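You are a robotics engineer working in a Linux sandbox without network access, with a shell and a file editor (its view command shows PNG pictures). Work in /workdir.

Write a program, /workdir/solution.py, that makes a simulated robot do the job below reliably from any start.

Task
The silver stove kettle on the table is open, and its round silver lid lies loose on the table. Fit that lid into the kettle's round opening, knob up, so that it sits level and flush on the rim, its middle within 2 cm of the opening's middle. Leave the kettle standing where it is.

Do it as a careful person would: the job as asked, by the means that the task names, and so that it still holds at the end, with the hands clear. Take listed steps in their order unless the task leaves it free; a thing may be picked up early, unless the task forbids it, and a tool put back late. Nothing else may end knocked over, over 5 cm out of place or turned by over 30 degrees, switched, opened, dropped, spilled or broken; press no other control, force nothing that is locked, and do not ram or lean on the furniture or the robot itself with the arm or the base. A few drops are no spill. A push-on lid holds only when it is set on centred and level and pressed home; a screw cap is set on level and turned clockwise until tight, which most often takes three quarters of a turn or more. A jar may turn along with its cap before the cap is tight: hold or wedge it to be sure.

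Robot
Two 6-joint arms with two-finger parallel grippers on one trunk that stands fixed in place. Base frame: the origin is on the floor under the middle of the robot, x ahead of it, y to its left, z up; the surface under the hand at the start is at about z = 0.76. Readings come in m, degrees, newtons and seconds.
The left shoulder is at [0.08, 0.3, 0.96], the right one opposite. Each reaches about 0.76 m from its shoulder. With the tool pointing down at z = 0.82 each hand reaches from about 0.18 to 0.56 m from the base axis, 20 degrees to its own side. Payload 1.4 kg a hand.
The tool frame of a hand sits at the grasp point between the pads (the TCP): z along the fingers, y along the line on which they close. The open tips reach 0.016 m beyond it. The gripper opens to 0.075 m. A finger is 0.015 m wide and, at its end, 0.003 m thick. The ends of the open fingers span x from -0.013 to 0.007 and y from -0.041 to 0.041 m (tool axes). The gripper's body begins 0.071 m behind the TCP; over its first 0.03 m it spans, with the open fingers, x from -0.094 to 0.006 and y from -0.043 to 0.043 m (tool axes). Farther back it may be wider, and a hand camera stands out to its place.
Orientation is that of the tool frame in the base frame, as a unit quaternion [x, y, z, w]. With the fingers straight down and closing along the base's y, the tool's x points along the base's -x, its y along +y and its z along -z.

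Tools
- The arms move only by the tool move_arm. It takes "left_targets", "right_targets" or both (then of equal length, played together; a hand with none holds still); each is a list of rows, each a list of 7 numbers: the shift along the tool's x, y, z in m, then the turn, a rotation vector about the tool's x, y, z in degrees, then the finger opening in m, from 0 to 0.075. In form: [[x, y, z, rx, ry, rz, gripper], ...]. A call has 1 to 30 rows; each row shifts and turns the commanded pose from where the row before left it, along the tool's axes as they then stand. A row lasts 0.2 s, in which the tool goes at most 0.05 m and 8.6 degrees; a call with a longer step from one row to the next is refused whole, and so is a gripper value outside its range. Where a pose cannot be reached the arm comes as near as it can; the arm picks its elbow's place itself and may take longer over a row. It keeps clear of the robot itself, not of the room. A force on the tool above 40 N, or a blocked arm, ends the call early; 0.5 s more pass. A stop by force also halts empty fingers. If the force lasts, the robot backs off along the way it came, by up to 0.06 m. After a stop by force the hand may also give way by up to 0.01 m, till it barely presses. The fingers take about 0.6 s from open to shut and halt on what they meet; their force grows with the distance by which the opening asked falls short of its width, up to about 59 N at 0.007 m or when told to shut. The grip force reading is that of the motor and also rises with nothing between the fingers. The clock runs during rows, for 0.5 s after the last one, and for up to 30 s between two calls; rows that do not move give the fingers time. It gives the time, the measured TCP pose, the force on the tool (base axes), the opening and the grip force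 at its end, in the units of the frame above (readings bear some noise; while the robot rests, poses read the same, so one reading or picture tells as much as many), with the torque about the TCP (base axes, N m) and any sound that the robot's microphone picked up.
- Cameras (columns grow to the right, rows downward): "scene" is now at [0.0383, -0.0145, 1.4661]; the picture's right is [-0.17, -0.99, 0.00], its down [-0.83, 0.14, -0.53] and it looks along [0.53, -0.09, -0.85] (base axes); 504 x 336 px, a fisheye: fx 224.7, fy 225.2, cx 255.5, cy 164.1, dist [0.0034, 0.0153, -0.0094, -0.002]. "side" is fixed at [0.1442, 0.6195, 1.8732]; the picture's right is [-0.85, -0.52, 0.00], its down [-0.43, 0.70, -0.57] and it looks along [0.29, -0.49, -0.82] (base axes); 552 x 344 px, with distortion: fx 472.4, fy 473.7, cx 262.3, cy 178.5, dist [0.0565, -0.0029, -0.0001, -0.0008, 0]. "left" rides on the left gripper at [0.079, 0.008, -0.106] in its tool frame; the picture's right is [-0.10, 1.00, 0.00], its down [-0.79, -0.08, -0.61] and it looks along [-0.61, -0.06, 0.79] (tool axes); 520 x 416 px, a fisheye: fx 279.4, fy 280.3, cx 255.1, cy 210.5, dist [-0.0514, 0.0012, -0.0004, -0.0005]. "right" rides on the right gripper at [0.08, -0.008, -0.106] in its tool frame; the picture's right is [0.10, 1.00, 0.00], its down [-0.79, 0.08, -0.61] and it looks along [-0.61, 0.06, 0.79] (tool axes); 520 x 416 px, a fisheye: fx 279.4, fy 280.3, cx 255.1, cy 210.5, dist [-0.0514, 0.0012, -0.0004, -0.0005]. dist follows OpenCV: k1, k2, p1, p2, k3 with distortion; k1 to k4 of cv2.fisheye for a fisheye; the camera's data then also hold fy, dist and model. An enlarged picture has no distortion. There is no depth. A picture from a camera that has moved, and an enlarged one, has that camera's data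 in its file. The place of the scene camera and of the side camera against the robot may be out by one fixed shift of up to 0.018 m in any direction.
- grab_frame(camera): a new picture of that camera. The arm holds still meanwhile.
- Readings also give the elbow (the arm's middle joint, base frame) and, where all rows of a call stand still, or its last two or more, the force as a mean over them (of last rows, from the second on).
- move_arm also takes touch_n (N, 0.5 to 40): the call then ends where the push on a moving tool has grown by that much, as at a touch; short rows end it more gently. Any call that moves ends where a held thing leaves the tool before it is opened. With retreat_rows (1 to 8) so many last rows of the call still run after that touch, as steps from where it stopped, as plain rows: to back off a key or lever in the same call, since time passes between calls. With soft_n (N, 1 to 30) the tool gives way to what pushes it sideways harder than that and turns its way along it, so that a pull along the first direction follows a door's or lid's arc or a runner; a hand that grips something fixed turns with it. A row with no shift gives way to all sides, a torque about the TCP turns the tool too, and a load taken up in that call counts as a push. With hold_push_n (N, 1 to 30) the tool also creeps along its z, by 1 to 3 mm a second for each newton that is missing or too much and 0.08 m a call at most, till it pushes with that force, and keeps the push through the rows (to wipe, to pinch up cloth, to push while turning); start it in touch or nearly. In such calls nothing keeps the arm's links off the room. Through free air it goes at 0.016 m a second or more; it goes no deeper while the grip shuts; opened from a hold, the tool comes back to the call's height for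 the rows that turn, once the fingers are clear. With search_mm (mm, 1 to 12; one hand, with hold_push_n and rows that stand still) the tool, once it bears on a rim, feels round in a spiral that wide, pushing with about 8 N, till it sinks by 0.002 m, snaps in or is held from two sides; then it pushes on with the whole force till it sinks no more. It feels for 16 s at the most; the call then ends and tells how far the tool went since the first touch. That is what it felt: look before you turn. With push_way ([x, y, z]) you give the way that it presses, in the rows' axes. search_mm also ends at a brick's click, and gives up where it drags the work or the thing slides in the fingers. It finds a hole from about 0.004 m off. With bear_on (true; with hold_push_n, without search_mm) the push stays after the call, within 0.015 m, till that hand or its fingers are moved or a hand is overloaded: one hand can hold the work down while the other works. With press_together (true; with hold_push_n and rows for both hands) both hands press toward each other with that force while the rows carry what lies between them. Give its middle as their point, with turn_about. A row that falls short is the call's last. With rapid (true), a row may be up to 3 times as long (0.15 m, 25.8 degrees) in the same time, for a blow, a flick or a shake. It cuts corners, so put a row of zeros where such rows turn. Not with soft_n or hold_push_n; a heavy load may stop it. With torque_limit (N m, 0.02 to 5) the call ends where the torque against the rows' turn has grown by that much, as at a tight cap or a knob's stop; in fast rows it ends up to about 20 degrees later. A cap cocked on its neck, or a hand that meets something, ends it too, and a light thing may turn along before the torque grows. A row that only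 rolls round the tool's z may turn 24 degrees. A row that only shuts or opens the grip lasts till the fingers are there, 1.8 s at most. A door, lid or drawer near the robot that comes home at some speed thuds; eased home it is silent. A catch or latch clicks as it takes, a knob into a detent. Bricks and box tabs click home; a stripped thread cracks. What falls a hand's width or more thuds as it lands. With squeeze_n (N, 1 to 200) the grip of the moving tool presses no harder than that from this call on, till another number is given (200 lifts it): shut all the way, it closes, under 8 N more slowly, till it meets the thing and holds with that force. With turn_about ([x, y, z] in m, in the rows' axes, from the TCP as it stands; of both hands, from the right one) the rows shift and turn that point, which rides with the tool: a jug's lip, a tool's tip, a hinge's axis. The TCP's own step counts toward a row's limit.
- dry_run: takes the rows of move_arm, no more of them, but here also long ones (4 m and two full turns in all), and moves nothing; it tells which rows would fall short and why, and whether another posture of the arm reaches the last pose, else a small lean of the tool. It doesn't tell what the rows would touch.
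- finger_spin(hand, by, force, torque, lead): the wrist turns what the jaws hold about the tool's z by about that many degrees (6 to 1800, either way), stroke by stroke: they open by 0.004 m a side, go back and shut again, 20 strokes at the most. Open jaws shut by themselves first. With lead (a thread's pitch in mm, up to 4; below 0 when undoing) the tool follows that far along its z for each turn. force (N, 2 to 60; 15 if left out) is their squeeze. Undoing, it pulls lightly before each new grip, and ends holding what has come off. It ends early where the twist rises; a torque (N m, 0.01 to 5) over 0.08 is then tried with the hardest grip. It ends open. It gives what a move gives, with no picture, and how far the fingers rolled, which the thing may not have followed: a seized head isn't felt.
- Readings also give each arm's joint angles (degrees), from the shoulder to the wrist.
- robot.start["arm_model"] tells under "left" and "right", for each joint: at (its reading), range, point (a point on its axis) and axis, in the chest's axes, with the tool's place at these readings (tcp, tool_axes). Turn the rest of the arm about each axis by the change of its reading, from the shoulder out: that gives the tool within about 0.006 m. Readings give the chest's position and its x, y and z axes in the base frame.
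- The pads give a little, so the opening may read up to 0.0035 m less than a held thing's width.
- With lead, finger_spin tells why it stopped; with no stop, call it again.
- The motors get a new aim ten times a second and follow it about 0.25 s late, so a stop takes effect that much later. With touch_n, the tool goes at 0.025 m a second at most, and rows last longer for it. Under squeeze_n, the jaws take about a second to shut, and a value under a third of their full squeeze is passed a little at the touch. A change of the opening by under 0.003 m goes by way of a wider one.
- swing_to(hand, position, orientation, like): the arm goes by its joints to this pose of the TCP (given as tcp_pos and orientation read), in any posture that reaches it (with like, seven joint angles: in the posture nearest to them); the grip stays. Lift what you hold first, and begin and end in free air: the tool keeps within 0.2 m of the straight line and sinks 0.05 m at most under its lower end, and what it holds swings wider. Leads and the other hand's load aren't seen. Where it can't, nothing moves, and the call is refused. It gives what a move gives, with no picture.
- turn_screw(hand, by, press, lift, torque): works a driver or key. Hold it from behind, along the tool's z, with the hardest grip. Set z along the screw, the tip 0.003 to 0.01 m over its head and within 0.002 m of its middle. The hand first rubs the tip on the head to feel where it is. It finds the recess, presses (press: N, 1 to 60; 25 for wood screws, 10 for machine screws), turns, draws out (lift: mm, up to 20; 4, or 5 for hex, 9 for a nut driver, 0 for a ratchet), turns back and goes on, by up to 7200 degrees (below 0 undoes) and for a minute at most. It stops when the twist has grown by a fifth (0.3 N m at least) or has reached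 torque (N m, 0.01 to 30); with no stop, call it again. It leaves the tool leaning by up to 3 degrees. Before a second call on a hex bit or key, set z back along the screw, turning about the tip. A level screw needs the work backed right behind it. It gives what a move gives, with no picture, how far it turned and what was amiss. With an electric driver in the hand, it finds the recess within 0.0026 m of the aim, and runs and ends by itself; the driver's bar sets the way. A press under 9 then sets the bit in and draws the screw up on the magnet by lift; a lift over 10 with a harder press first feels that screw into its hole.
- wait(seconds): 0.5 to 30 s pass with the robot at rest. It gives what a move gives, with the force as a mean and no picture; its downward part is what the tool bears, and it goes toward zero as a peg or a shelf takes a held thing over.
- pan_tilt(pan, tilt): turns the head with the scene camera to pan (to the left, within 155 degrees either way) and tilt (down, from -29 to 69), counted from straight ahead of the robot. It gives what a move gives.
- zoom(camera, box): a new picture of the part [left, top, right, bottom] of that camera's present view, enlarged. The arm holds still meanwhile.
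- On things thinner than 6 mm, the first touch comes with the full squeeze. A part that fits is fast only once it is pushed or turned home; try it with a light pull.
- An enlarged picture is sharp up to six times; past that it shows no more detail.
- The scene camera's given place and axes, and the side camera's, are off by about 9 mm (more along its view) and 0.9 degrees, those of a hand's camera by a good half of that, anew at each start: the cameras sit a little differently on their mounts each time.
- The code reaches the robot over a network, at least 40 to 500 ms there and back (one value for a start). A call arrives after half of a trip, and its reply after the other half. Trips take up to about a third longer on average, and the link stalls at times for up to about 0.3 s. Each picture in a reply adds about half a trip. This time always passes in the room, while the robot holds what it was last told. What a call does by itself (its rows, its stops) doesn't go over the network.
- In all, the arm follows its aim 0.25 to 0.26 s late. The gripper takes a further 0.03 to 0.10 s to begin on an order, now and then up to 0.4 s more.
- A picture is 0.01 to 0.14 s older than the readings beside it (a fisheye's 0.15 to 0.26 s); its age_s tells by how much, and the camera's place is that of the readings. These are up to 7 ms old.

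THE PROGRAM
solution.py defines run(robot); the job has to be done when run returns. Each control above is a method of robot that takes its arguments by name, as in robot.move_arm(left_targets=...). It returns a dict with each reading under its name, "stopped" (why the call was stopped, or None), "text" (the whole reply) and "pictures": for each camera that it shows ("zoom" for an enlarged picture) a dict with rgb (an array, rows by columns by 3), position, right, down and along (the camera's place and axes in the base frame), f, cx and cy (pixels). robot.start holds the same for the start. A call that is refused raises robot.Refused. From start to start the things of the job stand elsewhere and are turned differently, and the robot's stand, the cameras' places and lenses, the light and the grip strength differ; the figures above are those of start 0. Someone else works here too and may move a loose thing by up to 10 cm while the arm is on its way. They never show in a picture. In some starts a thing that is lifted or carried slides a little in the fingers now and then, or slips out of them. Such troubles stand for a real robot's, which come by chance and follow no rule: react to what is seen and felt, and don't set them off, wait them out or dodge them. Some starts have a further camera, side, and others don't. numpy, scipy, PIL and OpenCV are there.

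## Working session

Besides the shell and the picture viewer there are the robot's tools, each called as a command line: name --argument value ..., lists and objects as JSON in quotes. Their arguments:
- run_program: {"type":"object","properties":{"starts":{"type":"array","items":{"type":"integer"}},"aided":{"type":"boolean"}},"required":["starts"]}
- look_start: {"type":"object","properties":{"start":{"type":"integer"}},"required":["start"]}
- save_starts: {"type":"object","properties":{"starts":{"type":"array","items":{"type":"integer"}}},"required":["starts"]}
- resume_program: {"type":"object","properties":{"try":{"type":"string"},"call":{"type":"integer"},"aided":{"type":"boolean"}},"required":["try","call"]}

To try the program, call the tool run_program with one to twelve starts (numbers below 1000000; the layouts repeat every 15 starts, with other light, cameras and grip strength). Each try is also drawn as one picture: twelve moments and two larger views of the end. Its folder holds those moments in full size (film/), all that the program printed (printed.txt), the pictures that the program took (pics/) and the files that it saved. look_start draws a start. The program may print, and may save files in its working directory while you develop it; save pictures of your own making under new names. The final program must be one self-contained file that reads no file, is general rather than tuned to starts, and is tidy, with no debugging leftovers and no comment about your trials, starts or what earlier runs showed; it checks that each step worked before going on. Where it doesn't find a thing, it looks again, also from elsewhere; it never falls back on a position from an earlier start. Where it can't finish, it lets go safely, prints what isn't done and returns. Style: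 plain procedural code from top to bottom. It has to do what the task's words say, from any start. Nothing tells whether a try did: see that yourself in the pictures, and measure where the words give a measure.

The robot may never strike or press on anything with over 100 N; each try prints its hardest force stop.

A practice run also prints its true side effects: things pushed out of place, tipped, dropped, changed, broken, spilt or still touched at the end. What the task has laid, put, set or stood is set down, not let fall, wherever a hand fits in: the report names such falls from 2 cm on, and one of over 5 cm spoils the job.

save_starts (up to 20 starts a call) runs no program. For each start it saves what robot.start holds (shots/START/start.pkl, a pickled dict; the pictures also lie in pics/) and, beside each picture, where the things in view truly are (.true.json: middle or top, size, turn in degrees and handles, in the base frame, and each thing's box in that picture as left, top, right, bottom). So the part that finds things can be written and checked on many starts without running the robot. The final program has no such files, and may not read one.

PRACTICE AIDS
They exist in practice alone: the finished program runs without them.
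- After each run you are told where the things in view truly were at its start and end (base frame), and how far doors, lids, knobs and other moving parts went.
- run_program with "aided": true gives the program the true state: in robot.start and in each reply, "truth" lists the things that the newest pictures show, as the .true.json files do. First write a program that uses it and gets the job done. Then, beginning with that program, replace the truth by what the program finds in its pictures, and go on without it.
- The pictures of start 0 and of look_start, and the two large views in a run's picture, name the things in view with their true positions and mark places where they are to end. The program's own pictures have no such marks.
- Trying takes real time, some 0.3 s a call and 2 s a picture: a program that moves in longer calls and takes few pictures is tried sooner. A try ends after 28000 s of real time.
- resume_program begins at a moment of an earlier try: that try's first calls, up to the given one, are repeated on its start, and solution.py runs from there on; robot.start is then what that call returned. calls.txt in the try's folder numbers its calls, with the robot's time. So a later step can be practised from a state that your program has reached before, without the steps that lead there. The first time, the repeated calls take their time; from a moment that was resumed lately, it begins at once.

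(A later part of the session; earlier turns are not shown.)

```bash
cd /workdir && cat src/p5_look.py src/dev_log.py
```

```text
# ---------------------------------------------------------------- looking

def standing(pose):
    """The nearest pose that stands upright on the table."""
    return np.r_[pose[0][:2], TABLE], turn(np.arctan2(pose[1][1, 0], pose[1][0, 0]) * UP)


def grown(points, margin):
    return (points[:, None] + corners(*[[-margin, margin]] * 3)).reshape(-1, 3)


def is_coloured(pic, lid):
    """Whether a lid is much redder than the table round it, as earthenware is and steel is not."""
    redness = []
    for radius in (0.028, 0.075):
        u, v, _ = in_view(pic, project(pic, placed(lid, circle(radius, 0.01, 40))))
        red, _, blue = np.median(pic["rgb"][v, u], 0) + 5
        redness.append(red / blue)
    return redness[0] > 1.3 * redness[1]


def find_kettle(robot, lens, wide, middle):
    """The kettle's pose or None, from a search over the table and a closer look that tells the spout's side."""
    rough, _ = locate(wide, KETTLE_FROM_ABOVE, middle, [0.24, 0.42, 0, 0, 0, 180], 50000, 0.012,
                      [1, 1, 0.01, 0.6, 0.6, 360])
    close = zoom_on(robot, lens, grown(placed(rough, KETTLE_HULL), 0.03))
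    fits = [locate(close, KETTLE_FROM_ABOVE, (rough[0], turn(half * np.pi * UP) @ rough[1]),
                   [0.015, 0.015, 0.015, 1.5, 1.5, 6], 1000, 0.004) for half in (0, 1)]
    kettle, support = max(fits, key=lambda fit: fit[1])
    return kettle if support > 0.42 else None


def find_lids(robot, scene, lens, wide, middle):
    """Note the steel lid, if it lies on the table, and any other lid as a thing to keep clear of."""
    scene.lid, scene.others = None, []
    for shape in (LID_FROM_ABOVE, SMALL_LID, LID_FROM_ABOVE):
        if shape is LID_FROM_ABOVE and scene.lid is not None:
            continue
        lid, support = locate(wide, shape, middle, [0.28, 0.45, 0, 0, 0, 0], 30000, 0.005, [1, 1, 0.005, 0.6, 0.6, 0.6])
        hide(wide, placed(lid, LID_HULL))
        if support > 0.3 and is_coloured(wide, lid):
            scene.others.append(standing(lid)[0])
        elif support > 0.4 and shape is LID_FROM_ABOVE:
            close = zoom_on(robot, lens, grown(placed(lid, LID_HULL), 0.03))
            lid, support = locate(close, shape, lid, [0.015, 0.015, 0.01, 2, 2, 0.1], 1500, 0.003)
            scene.lid = standing(lid) if support > 0.55 else None


def survey(robot, scene, lid_wanted):
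    """Find the kettle and the lids with the head's camera. While one of them is missing, turn the head
    elsewhere, and try the side camera if there is one."""
    found = False
    for camera, pan, tilt, leftward in (("scene", 2, 55, 0), ("scene", 22, 58, 0.2), ("scene", -20, 58, -0.2),
                                        ("side", 2, 62, 0), ("scene", 2, 62, 0)):
        if camera not in robot.start["pictures"]:
            continue
        robot.pan_tilt(pan=pan, tilt=tilt)
        lens = robot.grab_frame(camera=camera)["pictures"][camera]
        lens, middle = dict(lens, name=camera, pose=camera_pose(lens)), np.array([0.54, 0.03 + leftward, TABLE])
        wide = zoom_on(robot, lens, middle + corners([-0.26, 0, 0.26], [-0.44, 0, 0.44], [0]))
        kettle = find_kettle(robot, lens, wide, (middle, np.eye(3)))
        if kettle is None:
            continue
        found, scene.kettle = True, standing(kettle)
        hide(wide, placed(kettle, KETTLE_HULL))
        find_lids(robot, scene, lens, wide, (np.r_[middle[:2], kettle[0][2]], np.eye(3)))
        if scene.lid is not None or not lid_wanted:
            break
    if not found:
        raise Setback("the kettle is not found")
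    lids = scene.others + ([] if scene.lid is None else [scene.lid[0] + 0.02 * ahead(0)])
    scene.wall = max([scene.kettle[0][0] + 0.11] + [place[0] + 0.05 for place in lids])


def hand_picture(robot, arm, points, fingers=True):
    """What a hand's camera sees of some points, placed where the hand is believed to be."""
    tool = tool_pose(arm)
    pic = zoom_on(robot, dict(arm.lens, name=arm.side, pose=compose(tool, arm.mount)), points)
    for s in (-1, 1) * fingers:
        hide(pic, placed(tool, (FINGER_HULL + arm.width / 2 * ACROSS) * [1, s, 1]))
    return pic


def calibrate_camera(robot, arm):
    """Learn from its own fingertips how a hand's camera sits on the hand, against other backgrounds if need be."""
    for dip in (0, -15, 15):
        if dip:
            drive(robot, arm, [rest_joints(arm, dip)])
        tool = tool_pose(arm)
        pic = hand_picture(robot, arm, placed(tool, corners([0.01], [-0.058, 0.058], [-0.02, 0.035])), fingers=False)
        seen, support = locate(pic, finger_shape(arm.width), tool, [0.013] * 3 + [0] * 3, 5000, 0.002,
                               [0.005] * 3 + [0.5] * 3)
        if support > 0.55:
            arm.mount, arm.calibrated = compose(inverse(seen), pic["pose"]), True
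            return
    raise Setback(f"the {arm.side} camera does not make out its fingers")


def reconcile(arm, expected, seen, doubt):
    """Share the gap between where a thing was expected and where it is seen between the thing, which may be
    off by `doubt`, and the arm's joints, which are never quite where they read. Gives the thing's pose."""
    q, relative = true_joints(arm), compose(inverse(tool_pose(arm)), seen)
    poses = [compose(pose_for(arm, q + step), relative) for step in 1e-3 * np.eye(6)] + [expected]
    gaps = np.array([np.r_[p - seen[0], turn_vector(R @ seen[1].T)] for p, R in poses])
    A, play = gaps[:6].T / 1e-3, np.radians(1.5) ** 2
    doubt = doubt * np.repeat([1, np.pi / 180], 3)
    arm.offset = arm.offset + play * A.T @ np.linalg.solve(play * A @ A.T + np.diag(doubt ** 2), gaps[6])
    return compose(tool_pose(arm), relative)


def see_lid_on_table(robot, scene, arm, near):
    """Update the lid's place from the hand's camera, searching ever wider. Gives how far off it was."""
    expected = scene.lid
    searches = ((0.012, 0.008, 3, 2000, 0.003), (0.04, 0.025, 6, 12000, 0.004), (0.13, 0.02, 4, 50000, 0.005))
    for reach, height, tilt, count, play in searches[0 if near else 1:]:
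        region = np.vstack([circle(0.05 + reach, z) for z in (-height, 0.037 + height)])
        pic = hand_picture(robot, arm, expected[0] + region)
        seen, support = locate(pic, LID_FROM_SIDE, expected, [reach, reach, height, tilt, tilt, 0.1], count, play)
        if support > 0.5 and not is_coloured(pic, seen):
            scene.lid = reconcile(arm, standing(expected), seen, [0.1, 0.1, 0.001, 0.5, 0.5, 90])
            return np.linalg.norm(knob_of(seen) - knob_of(expected))
    raise Setback("the lid is not where it was")


def see_lid_in_hand(robot, arm):
    """Measure how the lid sits between the fingers. Gives whether it was made out."""
    tool = tool_pose(arm)
    expected = compose(tool, arm.lid)
    pic = hand_picture(robot, arm, grown(placed(expected, LID_HULL), 0.012))
    fits = [locate(pic, LID_FROM_SIDE, expected, [0.006] * 3 + [6, 6, 0.1], 1500, 0.003)]
    if fits[0][1] < 0.65:
        fits.append(locate(pic, LID_FROM_SIDE, expected, [0.02] * 3 + [35, 35, 0.1], 30000, 0.003))
    seen, support = max(fits, key=lambda fit: fit[1])
    if support > 0.45:
        arm.lid = compose(inverse(tool), seen)
    return support > 0.45


def match_kettle(robot, scene, arm, shape, search):
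    """Measure how the hand stands to the kettle. Gives the picture and the pose in it, or None if it is not seen."""
    span, count, play, doubt = {
        "narrow": ([0.004] * 3 + [0.5] * 3, 300, 0.002, [0.001] * 3 + [0.2] * 3),
        "near": ([0.012] * 3 + [1.5] * 3, 1500, 0.003, [0.001] * 3 + [0.2] * 3),
        "wide": ([0.045] * 3 + [6, 6, 8], 25000, 0.005, [0.015, 0.015, 0.001, 0.3, 0.3, 1])}[search]
    region = placed(scene.kettle, corners([-0.07, 0.07], [0], [0.115, 0.225]))
    pic = hand_picture(robot, arm, grown(region, max(0.012, 0.7 * span[0])))
    if arm.lid is not None:
        hide(pic, placed(compose(tool_pose(arm), arm.lid), LID_HULL))
    seen, support = locate(pic, shape, scene.kettle, span, count, play)
    if support < 0.5:
        return None
    scene.kettle = reconcile(arm, standing(scene.kettle), seen, doubt)
    return pic, seen


def see_kettle(robot, scene, arm, shape, searches=("near", "wide")):
    """Measure the kettle, searching wider if it is not close to where it was."""
    for search in searches:
        found = match_kettle(robot, scene, arm, shape, search)
        if found:
            return found
    raise Setback("the kettle is not where it was")


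def see_lid_on_kettle(robot, scene, arm):
    """The pose, in the kettle's axes, of the lid that lies on it."""
    pic, kettle = see_kettle(robot, scene, arm, HANDLE)
    seated = placed(kettle, (RIM_HEIGHT - FLANGE_HEIGHT) * UP), kettle[1]
    fits = [locate(pic, LID_TOP, seated, span, count, 0.003) for span, count in
            (([0.003, 0.003, 0.003, 2, 2, 0.1], 500), ([0.02, 0.02, 0.015, 20, 20, 0.1], 20000))]
    lid, support = max(fits, key=lambda fit: fit[1])
    if support < 0.55:
        raise Setback("the lid is seen neither on the table nor on the kettle")
    return compose(inverse(kettle), lid)




# ---- development logging (not part of the final program)
import pickle as _pk, traceback as _tb
_S = dict(truth={}, t=0, fits=[], log=[], n=0, reply=None)
np.set_printoptions(linewidth=200, suppress=True, precision=1)
def _log(*a):
    _S["log"].append("%5.1f " % _S["t"] + " ".join(str(x) for x in a))
class _Proxy:
    def __init__(s, r): s._r = r; s.start = r.start; s.Refused = r.Refused
    def __getattr__(s, k):
        def f(**kw):
            r = getattr(s._r, k)(**kw); _S["n"] += 1
            _S["t"] = r.get("time", _S["t"])
            for t in r.get("truth") or []: _S["truth"][t["name"]] = t
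            if k == "move_arm": _S["reply"] = r
            if r.get("stopped") or "sound" in r["text"] or "reach" in r["text"]: _log("!!", k, r.get("stopped"), [l for l in r["text"].split("\n") if "sound" in l or "reach" in l])
            return r
        return f
def _rel(scene):
    T = _S["truth"]
    if "stove kettle" not in T or "stove kettle lid" not in T: return None
    return np.array(T["stove kettle lid"]["handles"][0]) - np.r_[T["stove kettle"]["handles"][0][:2], TABLE]
def _name(shape):
    return ([k for k, v in globals().items() if v is shape and k.isupper()] + ["fingers"])[0]
_locate = locate
def locate(pic, shape, guess, span, count, play, doubt=None):
    pose, s = _locate(pic, shape, guess, span, count, play, doubt)
    _log("   fit#%d call %d" % (len(_S["fits"]), _S["n"]), _name(shape), "%.2f" % s, 1000 * (pose[0] - guess[0]), np.degrees(turn_vector(pose[1] @ guess[1].T)))
    _S["fits"].append(dict(pic={k: (cv2.imencode(".png", v)[1] if k in ("rgb", "hidden") else v) for k, v in pic.items()}, shape=_name(shape), guess=guess, span=span, count=count, play=play, doubt=doubt, pose=pose, support=s, truth=dict(_S["truth"])))
    return pose, s
def _wrap(name, after=None):
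    fn = globals()[name]
    def g(*a, **k):
        if after is None:
            _log(name, "call", _S["n"]); _S.setdefault("states", {})[_S["n"]] = (name, _pk.dumps(a[1:]))
        r = fn(*a, **k)
        if after: after(r, *a, **k)
        return r
    globals()[name] = g
def _frame(arm):
    z = tool_pose(arm)[1][:, 2]; f = unit(z * [1, 1, 0]); return np.array([f, np.cross(UP, f), UP])
def _lidnow(arm):
    r = _rel(0)
    if arm.lid is None or r is None or np.hypot(*r[:2]) > 0.05 or "scene" not in _S: return []
    b = placed(tool_pose(arm), knob_of(arm.lid)) - (placed(_S["scene"].kettle, RIM_HEIGHT * UP) - RIM_HEIGHT * UP)
    return ["believed", 1000 * _frame(arm) @ b, "true", 1000 * _frame(arm) @ r, "tilt", _S["truth"]["stove kettle lid"]["tilt"], "w", arm.width]
def _after_kettle(r, robot, scene, arm, *a, **k):
    _S["scene"] = scene; F = _frame(arm); o = ["offset", np.degrees(arm.offset)]
    if arm.lid is not None:
        b = placed(tool_pose(arm), knob_of(arm.lid)) - (placed(scene.kettle, RIM_HEIGHT * UP) - RIM_HEIGHT * UP); o += ["knob believed", 1000 * F @ b]
        if _rel(scene) is not None: o += ["true-believed", 1000 * F @ (_rel(scene) - b), "tilt", _S["truth"]["stove kettle lid"]["tilt"], "/ %.0f" % angle_between((tool_pose(arm)[1] @ arm.lid[1])[:, 2], UP)]
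    _log(" kettle:", *o)
_wrap("match_kettle", _after_kettle)
_wrap("see_lid_in_hand", lambda r, robot, arm: _log(" in hand: knob", 1000 * knob_of(arm.lid), "pitch %.1f roll %.1f" % (np.degrees(np.arctan2(-arm.lid[1][2, 2], -arm.lid[1][0, 2])), np.degrees(arm.lid[1][1, 2])), "w", arm.width))
_wrap("see_lid_on_table", lambda r, robot, scene, arm, near: _log(" on table: moved %.0f" % (1000 * r), "knob in tool", 1000 * placed(inverse(tool_pose(arm)), knob_of(scene.lid)), "offset", np.degrees(arm.offset), _S["truth"].get("stove kettle lid", {}).get("handles")))
_wrap("drive", lambda r, robot, arm, w, *a, **k: _log("   drive", arm.side[0], len(w), "miss", 1000 * _frame(arm) @ (tool_pose(arm)[0] - pose_for(arm, w[-1])[0]), "F", _S["reply"][arm.side + "_force"], *_lidnow(arm)))
_wrap("plan_entry", lambda e, scene, arm, *a: _log(" entry", arm.side, "h %.0f p %d room %.1f merit %.2f" % (e.heading, e.pitch, e.room, e.merit)))
_wrap("set_grip", lambda r, robot, arm, *a: _log(" grip", a, arm.width, _S["reply"][arm.side + "_grip_force"], None if _rel(0) is None else (1000 * _frame(arm) @ _rel(0), _S["truth"]["stove kettle lid"]["tilt"])))
_wrap("see_lid_on_kettle", lambda r, robot, scene, arm, *a, **k: _log(" on kettle: seat", 1000 * (placed(r, FLANGE_HEIGHT * UP) - RIM_HEIGHT * UP), "tilt %.1f" % angle_between(r[1][:, 2], UP), "flush", is_flush(r), "knob seen", 1000 * scene.kettle[1] @ knob_of(r), "true", None if _rel(0) is None else (1000 * _rel(0), _S["truth"]["stove kettle lid"]["tilt"])))
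for _n in ("fit_lid", "survey", "take_lid", "approach_kettle", "carry_in", "seat_lid", "hinge_down", "let_go", "take_lid_off", "put_down"): _wrap(_n)
_run, _print = run, print
def print(*a):
    _log(*a); _print(*a)
def run(robot):
    try: _run(_Proxy(robot))
    except Exception: print(_tb.format_exc()[-700:])
    open("log.txt", "w").write("\n".join(_S["log"]) + "\n"); _pk.dump(_S["fits"], open("fits.pkl", "wb")); _pk.dump(_S.get("states"), open("states.pkl", "wb"))
```

```bash
cd /workdir && cat src/p6_task.py
```

```text
# ---------------------------------------------------------------- the steps of the job

def back_out(robot, arm):
    """Leave a narrow place by the way that the hand came in."""
    while arm.way_out:
        drive(robot, arm, [arm.way_out.pop()], pace=0.015)


def withdraw(robot, scene, arm):
    """Bring an arm to rest, clear of the things and of the head's view."""
    back_out(robot, arm)
    if scene.kettle is not None and np.abs(true_joints(arm) - rest_joints(arm)).max() > 0.1:
        travel(robot, scene, arm, rest_joints(arm))


def choose_arm(scene):
    """The arm with the best way to the seat among those that reach the lid."""
    options = []
    for arm in scene.arms.values():
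        merit = max(plan_entry(scene, arm).merit, -50)
        if scene.lid is not None:
            room = plan_pick(scene, arm, scene.lid)[0]
            merit -= 100 if room < 0 else np.exp(-room / 3) + 0.2 * abs(scene.lid[0][1] - arm.base[1])
        options.append((merit, arm))
    return max(options, key=lambda option: option[0])[1]


def close_on_knob(robot, arm, lid):
    """Grip the knob. The pads draw it to their middle and set it square to themselves."""
    lid, opening = compose(inverse(tool_pose(arm)), lid), arm.grip
    set_grip(robot, arm, SHUT)
    if not 0.017 < arm.width < 0.027:
        set_grip(robot, arm, opening)
        raise Setback("the fingers missed the knob")
    axis = unit(lid[1][:, 2] * [1, 0, 1])
    arm.lid = knob_of(lid) * [1, 0, 1] - KNOB_HEIGHT * axis, np.c_[np.cross(ACROSS, axis), ACROSS, axis]


def take_lid(robot, scene, arm):
    """Close in on the knob in three stages, with a look at each, and lift the lid."""
    set_grip(robot, arm, OPEN)
    stage, heading = 0, None
    for _ in range(14):
        if stage == 0:
            room, heading = plan_pick(scene, arm, scene.lid, heading)
            if room < 0:
                raise Setback(f"the lid lies out of the {arm.side} arm's reach")
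        postures = pick_postures(arm, scene.lid, heading)
        if stage == 0:
            travel(robot, scene, arm, postures[0])
        else:
            arm.way_out = postures[:1]
            settle(robot, arm, postures[stage], within=0.004 if stage == 1 else 0.0015)
        moved = see_lid_on_table(robot, scene, arm, near=stage > 0)
        miss = placed(inverse(tool_pose(arm)), knob_of(scene.lid)) - GRASP
        if moved > (0.045, 0.012, 0.008)[stage]:
            back_out(robot, arm)
            stage = 0
        elif stage < 2:
            stage += 1
        elif np.abs(miss * [1, 0.6, 1]).max() < 0.0025:
            if scene.home is None:
                scene.home = standing(scene.lid)[0]
            close_on_knob(robot, arm, scene.lid)
            scene.lid, (p, R) = None, tool_pose(arm)
            drive(robot, arm, [joints_for(arm, p + 0.035 * UP, R)], pace=0.008)
            arm.way_out = []
            return
    raise Setback("the fingers do not get round the knob")


def is_well_held(arm):
    """Whether the lid sits in the fingers so that it can pass under the handle and hinge down."""
    pitch = np.degrees(np.arctan2(-arm.lid[1][2, 2], -arm.lid[1][0, 2]))
    return -10 < pitch - PICK_PITCH < 6 and np.abs(knob_of(arm.lid) - GRASP).max() < 0.007


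def lid_slope(arm, stance):
    """The held lid's tilt in degrees for a heading and pitch of the hand, and the level way to its high side."""
    axis = tool_axes(stance.heading, stance.pitch) @ arm.lid[1][:, 2]
    return angle_between(axis, UP), -unit(axis * [1, 1, 0])


def swing(stem, tilt, uphill):
    """Where the knob of a tilted lid is, from the low point of its flange `stem` metres under the knob."""
    c, s = np.cos(np.radians(tilt)), np.sin(np.radians(tilt))
    return (FLANGE_RADIUS * c - stem * s) * uphill + (FLANGE_RADIUS * s + stem * c) * UP


def bear_toward(robot, arm, stance, places):
    """Lead the held knob slowly through places that the lid's support may keep it from reaching."""
    drive(robot, arm, [knob_at(arm, p, stance.heading, stance.pitch) for p in places], pace=0.003, touching=True)


def let_go(robot, arm, opening):
    """Take the push off the hand, and open it."""
    arm.lid = None
    send(robot, arm, rows_along(arm, [arm.q], 0.005)[0], arm.q)
    set_grip(robot, arm, opening, LIGHT_SQUEEZE)


def put_down(robot, scene, arm):
    """Set the held lid on a free spot of the table: its low side first, then the rest in a light grip."""
    place, heading = plan_spot(scene, arm)
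    stance = SimpleNamespace(heading=heading, pitch=PICK_PITCH)
    postures = pick_postures(arm, (place, np.eye(3)), heading)
    travel(robot, scene, arm, postures[0])
    arm.way_out = postures[:1]
    tilt, uphill = lid_slope(arm, stance)
    arc = np.array([place - FLANGE_RADIUS * uphill + swing(KNOB_HEIGHT, t, uphill) for t in np.linspace(tilt, 0, 6)])
    settle(robot, arm, knob_at(arm, arc[0] + 0.012 * UP, heading, PICK_PITCH), within=0.003)
    bear_toward(robot, arm, stance, arc[:1] - 0.004 * UP)
    set_grip(robot, arm, SHUT, LIGHT_SQUEEZE)
    bear_toward(robot, arm, stance, arc - 0.008 * UP)
    arm.way_out = postures[:2]
    let_go(robot, arm, OPEN)
    back_out(robot, arm)


def check_hold(robot, scene, arm):
    """Make sure that the lid sits well in the fingers. If it does not, set it down to be taken up anew."""
    if not (see_lid_in_hand(robot, arm) and is_well_held(arm)):
        back_out(robot, arm)
        put_down(robot, scene, arm)
        raise Setback("the lid did not sit well in the fingers")


def checked_entry(scene, arm, near=None):
    entry = plan_entry(scene, arm, near)
    if entry.room < 0:
        raise Setback(f"the {arm.side} arm has no way in under the handle")
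    return entry


def approach_kettle(robot, scene, arm):
    """Go before the kettle and measure it from there, twice. Gives the way in under the handle."""
    shape = HANDLE if arm.lid is None else OPEN_KETTLE
    entry = checked_entry(scene, arm)
    travel(robot, scene, arm, entry.look)
    if arm.lid is not None:
        check_hold(robot, scene, arm)
    see_kettle(robot, scene, arm, shape, ["wide"])
    entry = checked_entry(scene, arm, entry.heading)
    settle(robot, arm, entry.look, within=0.004)
    see_kettle(robot, scene, arm, shape)
    return checked_entry(scene, arm, entry.heading)


def duck_in(robot, arm, entry):
    """Go down from the look at the kettle to just before its handle."""
    arm.way_out = [entry.look]
    drive(robot, arm, [entry.duck], pace=0.012)
    arm.way_out.append(entry.duck)
    settle(robot, arm, entry.before, within=0.003)
    arm.way_out.append(entry.before)


def hinged_knob(scene, tilt, uphill):
    """Where the knob is when the lid's low side rests on the rim, with its flange against the rim."""
    hinge = placed(scene.kettle, RIM_HEIGHT * UP) - (RIM_RADIUS + 0.003) * uphill
    return hinge + swing(KNOB_HEIGHT - FLANGE_HEIGHT, tilt, uphill)


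def hover(robot, scene, arm, entry, gap, within):
    """Hold the lid `gap` above the place where its low side is to land, and check that by the camera."""
    for attempt in range(6):
        goal = hinged_knob(scene, *lid_slope(arm, entry)) + gap * UP
        settle(robot, arm, knob_at(arm, goal, entry.heading, entry.pitch), within=0.7 * within, pace=0.006)
        see_kettle(robot, scene, arm, HANDLE)
        miss = held_knob(arm) - hinged_knob(scene, *lid_slope(arm, entry)) - gap * UP
        if np.linalg.norm(miss * [1, 1, 0.4]) < within + 0.0003 * attempt:
            return
    raise Setback("the lid does not line up with the opening")


def carry_in(robot, scene, arm, entry):
    """Bring the tilted lid in under the handle, until its low side is just over the rim."""
    duck_in(robot, arm, entry)
    see_kettle(robot, scene, arm, HANDLE)
    hover(robot, scene, arm, entry, 0.014, 0.004)
    arm.way_out.append(true_joints(arm))
    check_hold(robot, scene, arm)
    hover(robot, scene, arm, entry, 0.006, 0.0015)


def hinge_down(robot, scene, arm, entry):
    """Set the lid's low side on the rim and ease the knob down its arc, pressing no harder than it takes.
    The knob's height tells how far the lid has turned. Toward the end the flange is drawn against the near
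    rim, so that its far side clears."""
    tilt, uphill = lid_slope(arm, entry)
    bear_toward(robot, arm, entry, [hinged_knob(scene, tilt, uphill) - 0.002 * UP])
    set_grip(robot, arm, SHUT, LIGHT_SQUEEZE)
    tilts, press, least = np.arange(0, tilt + 1), 0.003, tilt
    heights = [hinged_knob(scene, t, uphill)[2] for t in tilts]
    while tilt > 4.5 and press < 0.014:
        draw = np.interp(tilt, [10, 23], [0.003, -0.001])
        bear_toward(robot, arm, entry, [hinged_knob(scene, tilt - 3, uphill) - draw * uphill - press * UP])
        if not match_kettle(robot, scene, arm, HANDLE, "narrow"):
            match_kettle(robot, scene, arm, HANDLE, "near")
        tilt = np.interp(held_knob(arm)[2], heights, tilts)
        press, least = press + 0.002 * (tilt > least - 1), min(tilt, least)


def way_to_knob(arm, entry, knob):
    """Postures that lead the fingers in under the handle to the knob of a lid on the kettle."""
    return [knob_at(arm, knob - back * ahead(entry.heading) + up * UP, entry.heading, entry.pitch)
            for back, up in ((0.04, 0.01), (0.02, 0.004), (0, 0))]


def seat_lid(robot, scene, arm, entry):
    """Hinge the lid down into the opening, let go of it and back out."""
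    try:
        hinge_down(robot, scene, arm, entry)
    finally:
        if arm.lid is not None:
            arm.way_out[3:] = way_to_knob(arm, entry, held_knob(arm) + 0.002 * UP)[:2]
            let_go(robot, arm, LOOSE)
    back_out(robot, arm)


def take_lid_off(robot, scene, arm, entry, lid):
    """Take hold of a lid that lies askew on the kettle, given in the kettle's axes, and bring it out."""
    set_grip(robot, arm, LOOSE)
    duck_in(robot, arm, entry)
    for stage, within in enumerate((0.003, 0.0015, 0.0015)):
        see_kettle(robot, scene, arm, HANDLE)
        way = way_to_knob(arm, entry, knob_of(compose(scene.kettle, lid)) - 0.002 * ahead(entry.heading))
        arm.way_out[3:] = way[:stage]
        settle(robot, arm, way[stage], within, pace=0.006)
    close_on_knob(robot, arm, compose(scene.kettle, lid))
    knob, arm.way_out[3:] = held_knob(arm), []
    for back, up in ((0.001, 0.009), (0.007, 0.016), (0.02, 0.025)):
        place = knob - back * ahead(entry.heading) + up * UP
        settle(robot, arm, knob_at(arm, place, entry.heading, entry.pitch), within=0.003, pace=0.004)
    back_out(robot, arm)


def is_flush(lid):
    """Whether a lid, given in the kettle's axes, lies level in the opening with its edge on the rim."""
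    seat = placed(lid, FLANGE_HEIGHT * UP)
    return np.hypot(*seat[:2]) < 0.006 and seat[2] < RIM_HEIGHT + 0.0028 and angle_between(lid[1][:, 2], UP) < 7


def fit_lid(robot, scene):
    """Do the job from whatever state things are in. A lid that has been taken up once, and is now neither
    in a hand nor on the table, is looked for on the kettle."""
    for arm in scene.arms.values():
        withdraw(robot, scene, arm)
    holder = next((arm for arm in scene.arms.values() if arm.lid is not None), None)
    survey(robot, scene, lid_wanted=holder is None)
    if scene.lid is None and scene.home is None:
        raise Setback("the lid is not found on the table")
    arm = holder or choose_arm(scene)
    if not arm.calibrated:
        calibrate_camera(robot, arm)

    if holder is None and scene.lid is not None:
        take_lid(robot, scene, arm)
    if arm.lid is not None:
        check_hold(robot, scene, arm)
        if plan_entry(scene, arm).room < 0:
            put_down(robot, scene, arm)
            raise Setback(f"the {arm.side} arm cannot bring the lid in under the handle")

    entry = approach_kettle(robot, scene, arm)
    if arm.lid is not None:
        carry_in(robot, scene, arm, entry)
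        seat_lid(robot, scene, arm, entry)

    lid = see_lid_on_kettle(robot, scene, arm)
    if not is_flush(lid):
        take_lid_off(robot, scene, arm, entry, lid)
        put_down(robot, scene, arm)
        raise Setback("the lid did not lie flush")


def stand_down(robot, scene):
    """Set down a lid that is still held, and bring both arms to rest."""
    for arm in scene.arms.values():
        back_out(robot, arm)
        if arm.lid is not None:
            put_down(robot, scene, arm)
        withdraw(robot, scene, arm)


def persist(step, robot, scene, tries):
    """Try a step until it works. Gives None if it did, else the last trouble."""
    for _ in range(tries):
        try:
            step(robot, scene)
            return None
        except (Setback, robot.Refused) as setback:
            trouble = str(setback)
            print(f"Setback: {trouble}.")
    return trouble


def run(robot):
    arms = {side: new_arm(robot.start, side) for side in ("left", "right")}
    scene = SimpleNamespace(arms=arms, kettle=None, lid=None, home=None, others=[], wall=None)
    trouble = persist(fit_lid, robot, scene, tries=10)
    if persist(stand_down, robot, scene, tries=3):
        print("Not done: the arms are not back at rest.")
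    print(f"Not done: the lid is not fitted, as {trouble}." if trouble else "Done: the lid sits flush on the kettle.")
```

run_program --starts '[32,33,34,35,36,37,38,39,40,41,42,43]'

```text
start 32: the program ran to its end; ended at 187 s after 91 calls; force stops 0; side effects: none; picture: runs/048_start32/film.png
truly, at the start (base frame, m): stove kettle lid middle [0.423, -0.201, 0.778], turned 3.0 degrees; stove kettle middle [0.588, 0.092, 0.872], turned -82.0 degrees; teapot lid middle [0.589, -0.24, 0.78], turned 90.0 degrees
truly, at the end (base frame, m): stove kettle lid middle [0.589, 0.076, 0.897], turned -37.0 degrees; stove kettle middle [0.588, 0.092, 0.872], turned -82.0 degrees; teapot lid middle [0.589, -0.24, 0.78], turned 90.0 degrees
Done: the lid sits flush on the kettle.

start 33: the program ran to its end; ended at 116 s after 71 calls; force stops 0; side effects: none; picture: runs/048_start33/film.png
truly, at the start (base frame, m): stove kettle lid middle [0.426, -0.263, 0.778], turned 33.0 degrees; stove kettle middle [0.516, -0.02, 0.872], turned 99.0 degrees; teapot lid middle [0.669, -0.24, 0.78], turned 90.0 degrees
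truly, at the end (base frame, m): stove kettle lid middle [0.512, -0.005, 0.897], turned 56.0 degrees; stove kettle middle [0.516, -0.02, 0.872], turned 99.0 degrees
Done: the lid sits flush on the kettle.

start 34: the program ran to its end; ended at 164 s after 82 calls; force stops 0; side effects: none; picture: runs/048_start34/film.png
truly, at the start (base frame, m): stove kettle lid middle [0.42, -0.054, 0.778], turned 175.0 degrees; stove kettle middle [0.511, 0.164, 0.872], turned 167.0 degrees; teapot lid middle [0.594, -0.19, 0.78], turned 90.0 degrees
truly, at the end (base frame, m): stove kettle lid middle [0.495, 0.167, 0.897], turned -142.0 degrees; stove kettle middle [0.511, 0.164, 0.872], turned 167.0 degrees; teapot lid middle [0.594, -0.19, 0.78], turned 90.0 degrees
Done: the lid sits flush on the kettle.

start 35: the program ran to its end; ended at 176 s after 84 calls; force stops 0; side effects: none; picture: runs/048_start35/film.png
truly, at the start (base frame, m): stove kettle lid middle [0.464, -0.192, 0.778], turned -101.0 degrees; stove kettle middle [0.483, 0.089, 0.872], turned -110.0 degrees; teapot lid middle [0.721, -0.19, 0.78], turned 90.0 degrees
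truly, at the end (base frame, m): stove kettle lid middle [0.476, 0.073, 0.897], turned -73.0 degrees; stove kettle middle [0.483, 0.089, 0.872], turned -110.0 degrees
Done: the lid sits flush on the kettle.

start 36: the program ran to its end; ended at 143 s after 84 calls; force stops 0; side effects: none; picture: runs/048_start36/film.png
truly, at the start (base frame, m): stove kettle lid middle [0.589, -0.074, 0.778], turned 168.0 degrees; stove kettle middle [0.503, 0.262, 0.872], turned 108.0 degrees; teapot lid middle [0.74, -0.031, 0.78], turned 90.0 degrees
truly, at the end (base frame, m): stove kettle lid middle [0.497, 0.278, 0.897], turned -136.0 degrees; stove kettle middle [0.503, 0.262, 0.872], turned 108.0 degrees
Done: the lid sits flush on the kettle.

start 37: the program ran to its end; ended at 141 s after 80 calls; force stops 0; side effects: none; picture: runs/048_start37/film.png
truly, at the start (base frame, m): stove kettle lid middle [0.462, 0.064, 0.778], turned -87.0 degrees; stove kettle middle [0.46, 0.28, 0.872], turned 81.0 degrees
truly, at the end (base frame, m): stove kettle lid middle [0.463, 0.297, 0.897], turned -150.0 degrees; stove kettle middle [0.46, 0.28, 0.872], turned 81.0 degrees
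Done: the lid sits flush on the kettle.

start 38: the program ran to its end; ended at 251 s after 113 calls; force stops 0; side effects: none; picture: runs/048_start38/film.png
truly, at the start (base frame, m): stove kettle lid middle [0.415, 0.027, 0.778], turned -87.0 degrees; stove kettle middle [0.559, 0.211, 0.872], turned -173.0 degrees; teapot lid middle [0.69, -0.021, 0.78], turned 90.0 degrees
truly, at the end (base frame, m): stove kettle lid middle [0.542, 0.21, 0.897], turned 145.0 degrees; stove kettle middle [0.559, 0.211, 0.872], turned -173.0 degrees
Setback: the lid slipped out of the fingers.
Setback: the lid is not where it was.
Setback: the lid is not where it was.
Done: the lid sits flush on the kettle.

start 39: the program ran to its end; ended at 366 s after 199 calls; force stops 0; side effects: none; picture: runs/048_start39/film.png
truly, at the start (base frame, m): stove kettle lid middle [0.503, -0.072, 0.778], turned 41.0 degrees; stove kettle middle [0.527, 0.219, 0.872], turned 65.0 degrees; teapot lid middle [0.74, -0.107, 0.78], turned 90.0 degrees
truly, at the end (base frame, m): stove kettle lid middle [0.533, 0.234, 0.897], turned 57.0 degrees; stove kettle middle [0.527, 0.219, 0.872], turned 66.0 degrees
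Setback: the lid slipped out of the fingers.
Setback: the lid did not lie flush.
Done: the lid sits flush on the kettle.

start 40: the program ran to its end; ended at 144 s after 84 calls; force stops 0; side effects: none; picture: runs/048_start40/film.png
truly, at the start (base frame, m): stove kettle lid middle [0.442, -0.105, 0.778], turned 11.0 degrees; stove kettle middle [0.454, 0.176, 0.872], turned 86.0 degrees; teapot lid middle [0.697, -0.14, 0.78], turned 90.0 degrees
truly, at the end (base frame, m): stove kettle lid middle [0.454, 0.193, 0.897], turned -21.0 degrees; stove kettle middle [0.454, 0.176, 0.872], turned 86.0 degrees
Done: the lid sits flush on the kettle.

start 41: the program ran to its end; ended at 148 s after 77 calls; force stops 0; side effects: none; picture: runs/048_start41/film.png
truly, at the start (base frame, m): stove kettle lid middle [0.506, 0.077, 0.778], turned 86.0 degrees; stove kettle middle [0.588, 0.283, 0.872], turned -175.0 degrees; teapot lid middle [0.64, 0.004, 0.78], turned 90.0 degrees
truly, at the end (base frame, m): stove kettle lid middle [0.571, 0.283, 0.897], turned 44.0 degrees; stove kettle middle [0.587, 0.283, 0.872], turned -175.0 degrees
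Done: the lid sits flush on the kettle.

start 42: the program ran to its end; ended at 160 s after 97 calls; force stops 0; side effects: none; picture: runs/048_start42/film.png
truly, at the start (base frame, m): stove kettle lid middle [0.365, -0.18, 0.778], turned 114.0 degrees; stove kettle middle [0.581, 0.111, 0.872], turned 161.0 degrees; teapot lid middle [0.568, -0.19, 0.78], turned 90.0 degrees
truly, at the end (base frame, m): stove kettle lid middle [0.565, 0.115, 0.897], turned 121.0 degrees; stove kettle middle [0.581, 0.111, 0.872], turned 161.0 degrees; teapot lid middle [0.568, -0.19, 0.78], turned 90.0 degrees
Done: the lid sits flush on the kettle.

start 43: the program ran to its end; ended at 147 s after 89 calls; force stops 0; side effects: none; picture: runs/048_start43/film.png
truly, at the start (base frame, m): stove kettle lid middle [0.513, -0.02, 0.778], turned 46.0 degrees; stove kettle middle [0.518, 0.276, 0.872], turned 175.0 degrees
truly, at the end (base frame, m): stove kettle lid middle [0.5, 0.276, 0.897], turned 96.0 degrees; stove kettle middle [0.517, 0.275, 0.872], turned 175.0 degrees
Done: the lid sits flush on the kettle.
```

```bash
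cd /workdir && cat runs/048_start38/log.txt | sed 's/offset \[[^]]*\]//' | cut -c1-190
```

```text
  0.0 fit_lid call 0
  2.4    drive l 1 miss [ 0.3 -0.3 -0.5] F [2.8, -0.1, 1.7]
  4.9    drive l 1 miss [ 1.5  0.4 -1.2] F [2.5, -0.3, 1.5]
  8.8    drive l 1 miss [1.4 0.  3. ] F [1.3, -0.9, 2.1]
 11.2    drive r 1 miss [ 1.1 -0.3 -1. ] F [3.5, 0.1, 0.8]
 13.7    drive r 1 miss [1.3 0.3 1. ] F [2.1, 1.0, 0.6]
 17.5    drive r 1 miss [ 0.9 -1.1  0.2] F [3.2, -1.2, 2.2]
 17.5 survey call 6
 19.2    fit#0 call 9 KETTLE_FROM_ABOVE 0.45 [ 16.4 192.6 -11.7] [  -0.1    0.7 -173.6]
 19.2    fit#1 call 10 KETTLE_FROM_ABOVE 0.54 [ 0.  -1.7 -0.5] [-0.3  0.1 -0.2]
 19.2    fit#2 call 10 KETTLE_FROM_ABOVE 0.52 [ 0.5 -1.9 -0.7] [ 0.6  0.  -0.2]
 19.2    fit#3 call 10 LID_FROM_ABOVE 0.77 [-112.3    8.7    0.1] [ 0.1 -0.  -0. ]
 19.2    fit#4 call 11 LID_FROM_ABOVE 0.89 [-1.9 -1.   2.3] [ 0.2 -0.2 -0. ]
 19.2    fit#5 call 11 SMALL_LID 0.69 [167.4 -40.6  -0.9] [-0.   0.1 -0. ]
 19.2  entry left h -78 p 11 room 7.7 merit -0.49
 19.2  entry right h 78 p 4 room 6.6 merit -0.48
 19.2    fit#6 call 12 fingers 0.88 [3.  2.4 0.6] [-0.2  0.1 -0. ]
 19.2 take_lid call 12
 33.1  grip (0.055,) 0.0551 0.1 None
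 39.7    drive l 2 miss [-0.9 -1.2 -0.1] F [1.7, -0.2, 2.0]
 39.7    fit#7 call 15 LID_FROM_SIDE 0.69 [-37.1   3.3 -32.7] [0.5 6.6 0. ]
 39.7  on table: moved 47 knob in tool [ 76.7 -15.1  80.7]  None
 42.7    drive l 1 miss [-1.9  1.7 -0.4] F [-0.2, 1.7, 2.2]
 42.7    fit#8 call 17 LID_FROM_SIDE 0.74 [ 1.1  0.4 -1. ] [ 0.3  0.1 -0. ]
 42.7  on table: moved 2 knob in tool [31.8 -1.1 85.3]  None
 46.4    drive l 1 miss [-1.3  0.6 -1. ] F [-2.8, 1.3, 2.4]
 46.4    fit#9 call 19 LID_FROM_SIDE 0.72 [ 1.6 -0.5  0.8] [ 0.8  0.8 -0. ]
 46.4  on table: moved 2 knob in tool [ 0.1 -0.3 36. ]  None
 49.6    drive l 1 miss [-0.3 -1.1 -2. ] F [-3.3, 0.9, 1.9]
 51.1    drive l 1 miss [-0.4  0.1 -1.6] F [-2.2, 1.4, -2.9]
 52.6    drive l 1 miss [ 1.3  0.5 -0.6] F [-0.8, -0.6, -2.2]
 54.0    drive l 1 miss [ 1.7 -1.1  1.5] F [2.4, -0.8, -1.8]
 55.5    drive l 1 miss [-0.9  0.4 -0.2] F [1.9, -2.3, -2.8]
 55.5    fit#10 call 25 LID_FROM_SIDE 0.75 [-1.  -1.1  0.2] [0.5 0.2 0. ]
 55.5  on table: moved 2 knob in tool [-1.9 -2.   5.4]  None
 60.2  grip (0.0,) 0.0219 26.7 None
 62.5    drive l 1 miss [-1.9  0.9 -0.7] F [0.0, 0.0, -2.5]
 62.5    fit#11 call 28 LID_FROM_SIDE 0.77 [ 0.4 -0.2 -0. ] [-0.1 -0.5  0. ]
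 62.5  in hand: knob [-2.  -0.1  5.6] pitch 37.8 roll -0.2 w 0.0219
 62.5  entry left h -63 p 4 room 6.2 merit -0.56
 62.5 approach_kettle call 28
 62.5  entry left h -63 p 4 room 6.2 merit -0.56
 70.3 !! move_arm stopped in row 20 (left hand): the held thing left the tool; the commanded pose is now the measured one []
 70.3 Setback: the lid slipped out of the fingers.
 70.3 fit_lid call 29
 74.6    drive l 1 miss [1.5 0.6 6.8] F [1.9, 1.4, 2.2]
 74.6 survey call 30
 76.0    fit#12 call 33 KETTLE_FROM_ABOVE 0.45 [ 14.9 192.5 -10.6] [  -0.4    1.  -174.1]
 76.0    fit#13 call 34 KETTLE_FROM_ABOVE 0.54 [ 2.2 -0.9 -2. ] [-0.4 -0.1  0.3]
 76.0    fit#14 call 34 KETTLE_FROM_ABOVE 0.51 [ 2.8 -1.2 -2.1] [0.7 0.2 0.3]
 76.0    fit#15 call 34 LID_FROM_ABOVE 0.67 [-137.2  173.8   -1. ] [-0.  0. -0.]
 76.0    fit#16 call 35 LID_FROM_ABOVE 0.81 [-1.7 -1.5  3.1] [ 0.  -0.3  0. ]
 76.0    fit#17 call 35 SMALL_LID 0.71 [167.7 -40.7  -0.7] [-0.   0.1  0. ]
 76.0  entry left h -63 p 4 room 6.2 merit -0.55
 76.0  entry right h 78 p 4 room 6.3 merit -0.50
 76.0 take_lid call 35
 88.2  grip (0.055,) 0.0554 0.0 None
 91.9    drive l 1 miss [-0.4  2.2 -0.9] F [0.7, 1.1, 2.5]
 91.9    fit#18 call 38 LID_FROM_SIDE 0.49 [10.2 -7.   3.4] [-0.1 -2.6  0. ]
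 91.9    fit#19 call 39 LID_FROM_SIDE 0.44 [12.3 -7.1  1.1] [ 0.  -1.2 -0. ]
 91.9 Setback: the lid is not where it was.
 91.9 fit_lid call 39
100.6    drive l 1 miss [ 1.3 -1.3  2.8] F [1.3, -1.9, -2.5]
100.6 survey call 40
102.0    fit#20 call 43 KETTLE_FROM_ABOVE 0.44 [ 16.  193.7 -11.3] [   0.     1.4 -173.9]
102.0    fit#21 call 44 KETTLE_FROM_ABOVE 0.54 [ 0.5 -2.3 -0.8] [-0.6  0.1  0.3]
102.0    fit#22 call 44 KETTLE_FROM_ABOVE 0.52 [ 1.4 -2.7 -1.4] [ 1.  -0.1  0.3]
102.0    fit#23 call 44 LID_FROM_ABOVE 0.67 [-137.5  173.7   -1. ] [-0.  0. -0.]
102.0    fit#24 call 45 LID_FROM_ABOVE 0.82 [-1.7 -1.5  3. ] [ 0.  -0.2  0. ]
102.0    fit#25 call 45 SMALL_LID 0.67 [167.  -40.5  -0.8] [-0.   0.1 -0. ]
102.0  entry left h -63 p 4 room 6.2 merit -0.56
102.0  entry right h 78 p 4 room 6.4 merit -0.49
102.0 take_lid call 45
113.7  grip (0.055,) 0.0554 0.1 None
117.5    drive l 1 miss [ 1.3 -1.2 -0.3] F [0.6, 0.8, 1.0]
117.5    fit#26 call 48 LID_FROM_SIDE 0.50 [ 8.4 -6.8  3.5] [-0.4 -1.6  0. ]
117.5    fit#27 call 49 LID_FROM_SIDE 0.44 [11.8 -6.8  1.4] [ 0.3 -1.3 -0. ]
117.5 Setback: the lid is not where it was.
117.5 fit_lid call 49
126.3    drive l 1 miss [-0.4  1.1  0.6] F [0.0, -1.0, -3.2]
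126.3 survey call 50
127.6    fit#28 call 53 KETTLE_FROM_ABOVE 0.44 [ 17.1 192.1 -12.5] [0.2 0.  6.7]
127.6    fit#29 call 54 KETTLE_FROM_ABOVE 0.52 [ 0.  -0.8  0.2] [ 0.  -0.1 -0.5]
127.6    fit#30 call 54 KETTLE_FROM_ABOVE 0.54 [ 0.5 -0.8 -0.5] [ 0.3  0.1 -0.2]
127.6    fit#31 call 54 LID_FROM_ABOVE 0.67 [-137.1  173.8   -0.9] [-0.  0.  0.]
127.6    fit#32 call 55 LID_FROM_ABOVE 0.81 [-1.9 -1.6  3.5] [ 0.  -0.2  0. ]
127.6    fit#33 call 55 SMALL_LID 0.69 [167.9 -40.7  -0.7] [-0.   0.1  0. ]
127.6  entry left h -66 p 7 room 5.5 merit -0.55
127.6  entry right h 78 p 4 room 6.1 merit -0.50
127.6 take_lid call 55
138.9  grip (0.055,) 0.0554 0.2 None
142.6    drive l 1 miss [0.6 0.7 2.7] F [2.1, -0.7, 0.3]
142.6    fit#34 call 58 LID_FROM_SIDE 0.51 [10.3 -7.   2.7] [-0.9 -1.8 -0. ]
142.6  on table: moved 12 knob in tool [29.7 -9.2 87.9]  None
146.6    drive l 1 miss [-0.9  1.8  0.2] F [0.1, -1.8, 2.0]
146.6    fit#35 call 60 LID_FROM_SIDE 0.56 [-0.5 -0.5 -0.6] [ 0.5 -0.1  0. ]
146.6  on table: moved 1 knob in tool [ 4.5 -2.4 35. ]  None
149.9    drive l 1 miss [ 0.2 -0.8  0.2] F [-3.0, 0.1, 1.1]
149.9    fit#36 call 62 LID_FROM_SIDE 0.59 [ 2.1 -0.7 -1. ] [-1.   0.2 -0. ]
149.9  on table: moved 2 knob in tool [-1.3  0.1  7.3]  None
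154.7  grip (0.0,) 0.0221 21.7 None
157.0    drive l 1 miss [-1.3  0.5 -4.4] F [1.8, 0.0, -3.7]
157.0    fit#37 call 65 LID_FROM_SIDE 0.66 [-5.3 -0.4 -0.3] [1.6 1.2 0. ]
157.0  in hand: knob [ 1.9 -0.1  3.7] pitch 37.0 roll -1.9 w 0.0221
157.0  entry left h -78 p 11 room 7.0 merit -0.51
157.0 approach_kettle call 65
157.0  entry left h -78 p 11 room 7.0 merit -0.51
166.1    drive l 3 miss [-0.4 -1.4 -3.7] F [-4.0, -4.6, -1.6]
166.1    fit#38 call 67 LID_FROM_SIDE 0.85 [-0.9  0.6 -0.3] [-0.2  0.8 -0. ]
166.1  in hand: knob [ 2.5 -0.1  3. ] pitch 36.8 roll -1.1 w 0.0221
166.1    fit#39 call 68 OPEN_KETTLE 0.82 [-12.2  -6.9  -9.6] [1.4 1.8 1. ]
166.1  kettle:  knob believed [-140.4    8.6  253.7]
166.1  entry left h -71 p 7 room 7.1 merit -0.40
170.6    drive l 1 miss [-0.6  0.9 -1.7] F [2.2, 2.9, -0.7]
170.6    fit#40 call 70 OPEN_KETTLE 0.77 [ 0.9 -3.   0.2] [ 0.  -0.2  0. ]
170.6  kettle:  knob believed [-133.7    2.2  250.7]
170.6  entry left h -71 p 7 room 7.3 merit -0.39
170.6 carry_in call 70
174.7    drive l 1 miss [1.  1.  0.1] F [-3.3, -2.4, -0.5]
176.7    drive l 1 miss [-0.6 -3.3 -1.7] F [4.3, 3.2, -1.2]
178.1    drive l 1 miss [ 0.7 -1.5 -1.1] F [6.6, 6.5, -1.3]
178.1    fit#41 call 74 HANDLE 0.88 [-0.8  2.3  1.2] [0.2 0.4 0. ]
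178.1  kettle:  knob believed [-58.2  -2.1 180.7]
181.8    drive l 1 miss [-0.  -2.6 -4.7] F [3.3, 2.5, -1.1]
183.4    drive l 1 miss [ 1.  -1.6 -2.1] F [6.5, 3.5, -1.9]
185.1    drive l 1 miss [0.2 3.1 1.8] F [-0.3, 0.4, -2.4]
186.8    drive l 1 miss [-0.5  0.9  0.7] F [1.5, 0.4, -1.1]
186.8    fit#42 call 79 HANDLE 0.84 [ 2.   3.5 -0.6] [0.2 0.1 0.1]
186.8  kettle:  knob believed [-20.6  -2.9 184.9]
186.8    fit#43 call 80 LID_FROM_SIDE 0.81 [ 0.1 -0.2 -0.2] [0.4 0.2 0. ]
186.8  in hand: knob [ 2.5 -0.1  3.4] pitch 36.4 roll -1.1 w 0.0221
191.2    drive l 1 miss [ 0.5 -4.  -3.1] F [-0.4, 0.5, 1.6]
193.0    drive l 1 miss [0.2 0.8 2. ] F [-0.4, -1.8, -3.1]
194.7    drive l 1 miss [-0.4 -2.2  0.3] F [1.1, 0.1, -2.1]
196.4    drive l 1 miss [ 0.1 -1.7 -4. ] F [-2.6, -2.0, -1.6]
198.3    drive l 1 miss [ 0.  -0.4  1.3] F [0.2, -1.9, -3.4]
198.3    fit#44 call 86 HANDLE 0.81 [0.2 1.3 0.4] [ 0.3 -0.1  0.1]
198.3  kettle:  knob believed [-21.5  -1.3 176.3]
198.3 seat_lid call 86
198.3 hinge_down call 86
202.4    drive l 1 miss [ 0.5 -0.7  1.4] F [-0.8, 0.0, 1.7]
204.2  grip (0.0, 2) 0.0227 5.8 None
206.5    drive l 1 miss [0.6 1.3 3.6] F [-2.5, 0.3, -0.1]
206.5    fit#45 call 90 HANDLE 0.75 [-0.7 -1.9 -0.9] [ 0.   0.1 -0. ]
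206.5  kettle:  knob believed [-19.7   1.7 169.6]
209.7    drive l 1 miss [0.2 1.4 4.8] F [-0.6, 1.0, 2.4]
209.7    fit#46 call 92 HANDLE 0.76 [-0.1 -0.4  0.3] [ 0.   0.1 -0. ]
209.7  kettle:  knob believed [-18.8   1.  167.7]
213.0    drive l 1 miss [0.6 0.6 3.4] F [-0.7, 1.8, 2.5]
213.0    fit#47 call 94 HANDLE 0.75 [-0.3  0.   0.2] [ 0.   0.1 -0. ]
213.0  kettle:  knob believed [-15.    0.1 164.3]
216.1    drive l 1 miss [0.8 0.2 3.3] F [-1.6, 0.8, 3.3]
216.1    fit#48 call 96 HANDLE 0.76 [-0.2  0.3 -0.1] [ 0.   0.1 -0. ]
216.1  kettle:  knob believed [-11.4  -0.3 160.8]
219.2    drive l 1 miss [ 1.5 -0.1  5. ] F [2.5, 1.7, 2.6]
219.2    fit#49 call 98 HANDLE 0.81 [-0.2 -0.2  0. ] [ 0.  0. -0.]
219.2  kettle:  knob believed [ -9.4  -0.3 158.8]
222.9    drive l 1 miss [1.1 1.4 5.7] F [-0.5, 1.4, 1.7]
222.9    fit#50 call 100 HANDLE 0.73 [0.2 1.  0.1] [0. 0. 0.]
222.9  kettle:  knob believed [ -8.1   0.5 157.4]
226.1    drive l 1 miss [2.3 0.2 4.6] F [0.2, 0.3, 2.7]
226.1    fit#51 call 102 HANDLE 0.72 [ 0.1  0.4 -0.2] [ 0. -0.  0.]
226.1  kettle:  knob believed [ -6.3  -0.4 155.1]
229.4    drive l 1 miss [0.3 0.3 6.2] F [-1.6, -0.3, 2.9]
229.4    fit#52 call 104 HANDLE 0.74 [ 0.1  1.3 -0.2] [ 0. -0.  0.]
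229.4  kettle:  knob believed [ -5.8  -0.4 154.2]
229.4 let_go call 104
234.1  grip (0.035, 2) 0.0346 0.0 None
235.8    drive l 1 miss [1.  0.9 3.4] F [0.3, -2.3, -1.5]
237.4    drive l 1 miss [ 0.2 -0.8 -1.1] F [0.8, -1.7, -2.0]
239.3    drive l 1 miss [ 0.5 -1.2  2.2] F [1.0, -0.6, -2.5]
241.0    drive l 1 miss [ 0.9 -1.5  3.1] F [-3.6, -3.3, -0.8]
243.4    drive l 1 miss [0.3 1.  0.2] F [5.8, 6.5, 1.5]
243.4    fit#53 call 112 HANDLE 0.89 [ 4.7  1.2 -0.4] [-0.2 -0.5 -0.3]
243.4  kettle: 
243.4    fit#54 call 112 LID_TOP 0.76 [0.2 0.1 0.8] [ 0.  -0.4  0. ]
243.4    fit#55 call 112 LID_TOP 0.75 [0.2 0.1 0.8] [ 0.  -0.5 -0. ]
243.4  on kettle: seat [-0.1 -0.1  0.8] tilt 0.4 flush True knob seen [  0.    0.3 152.3] true None
250.4    drive l 1 miss [-1.9  1.2  2.6] F [3.3, -0.3, 2.2]
250.4 Done: the lid sits flush on the kettle.
```

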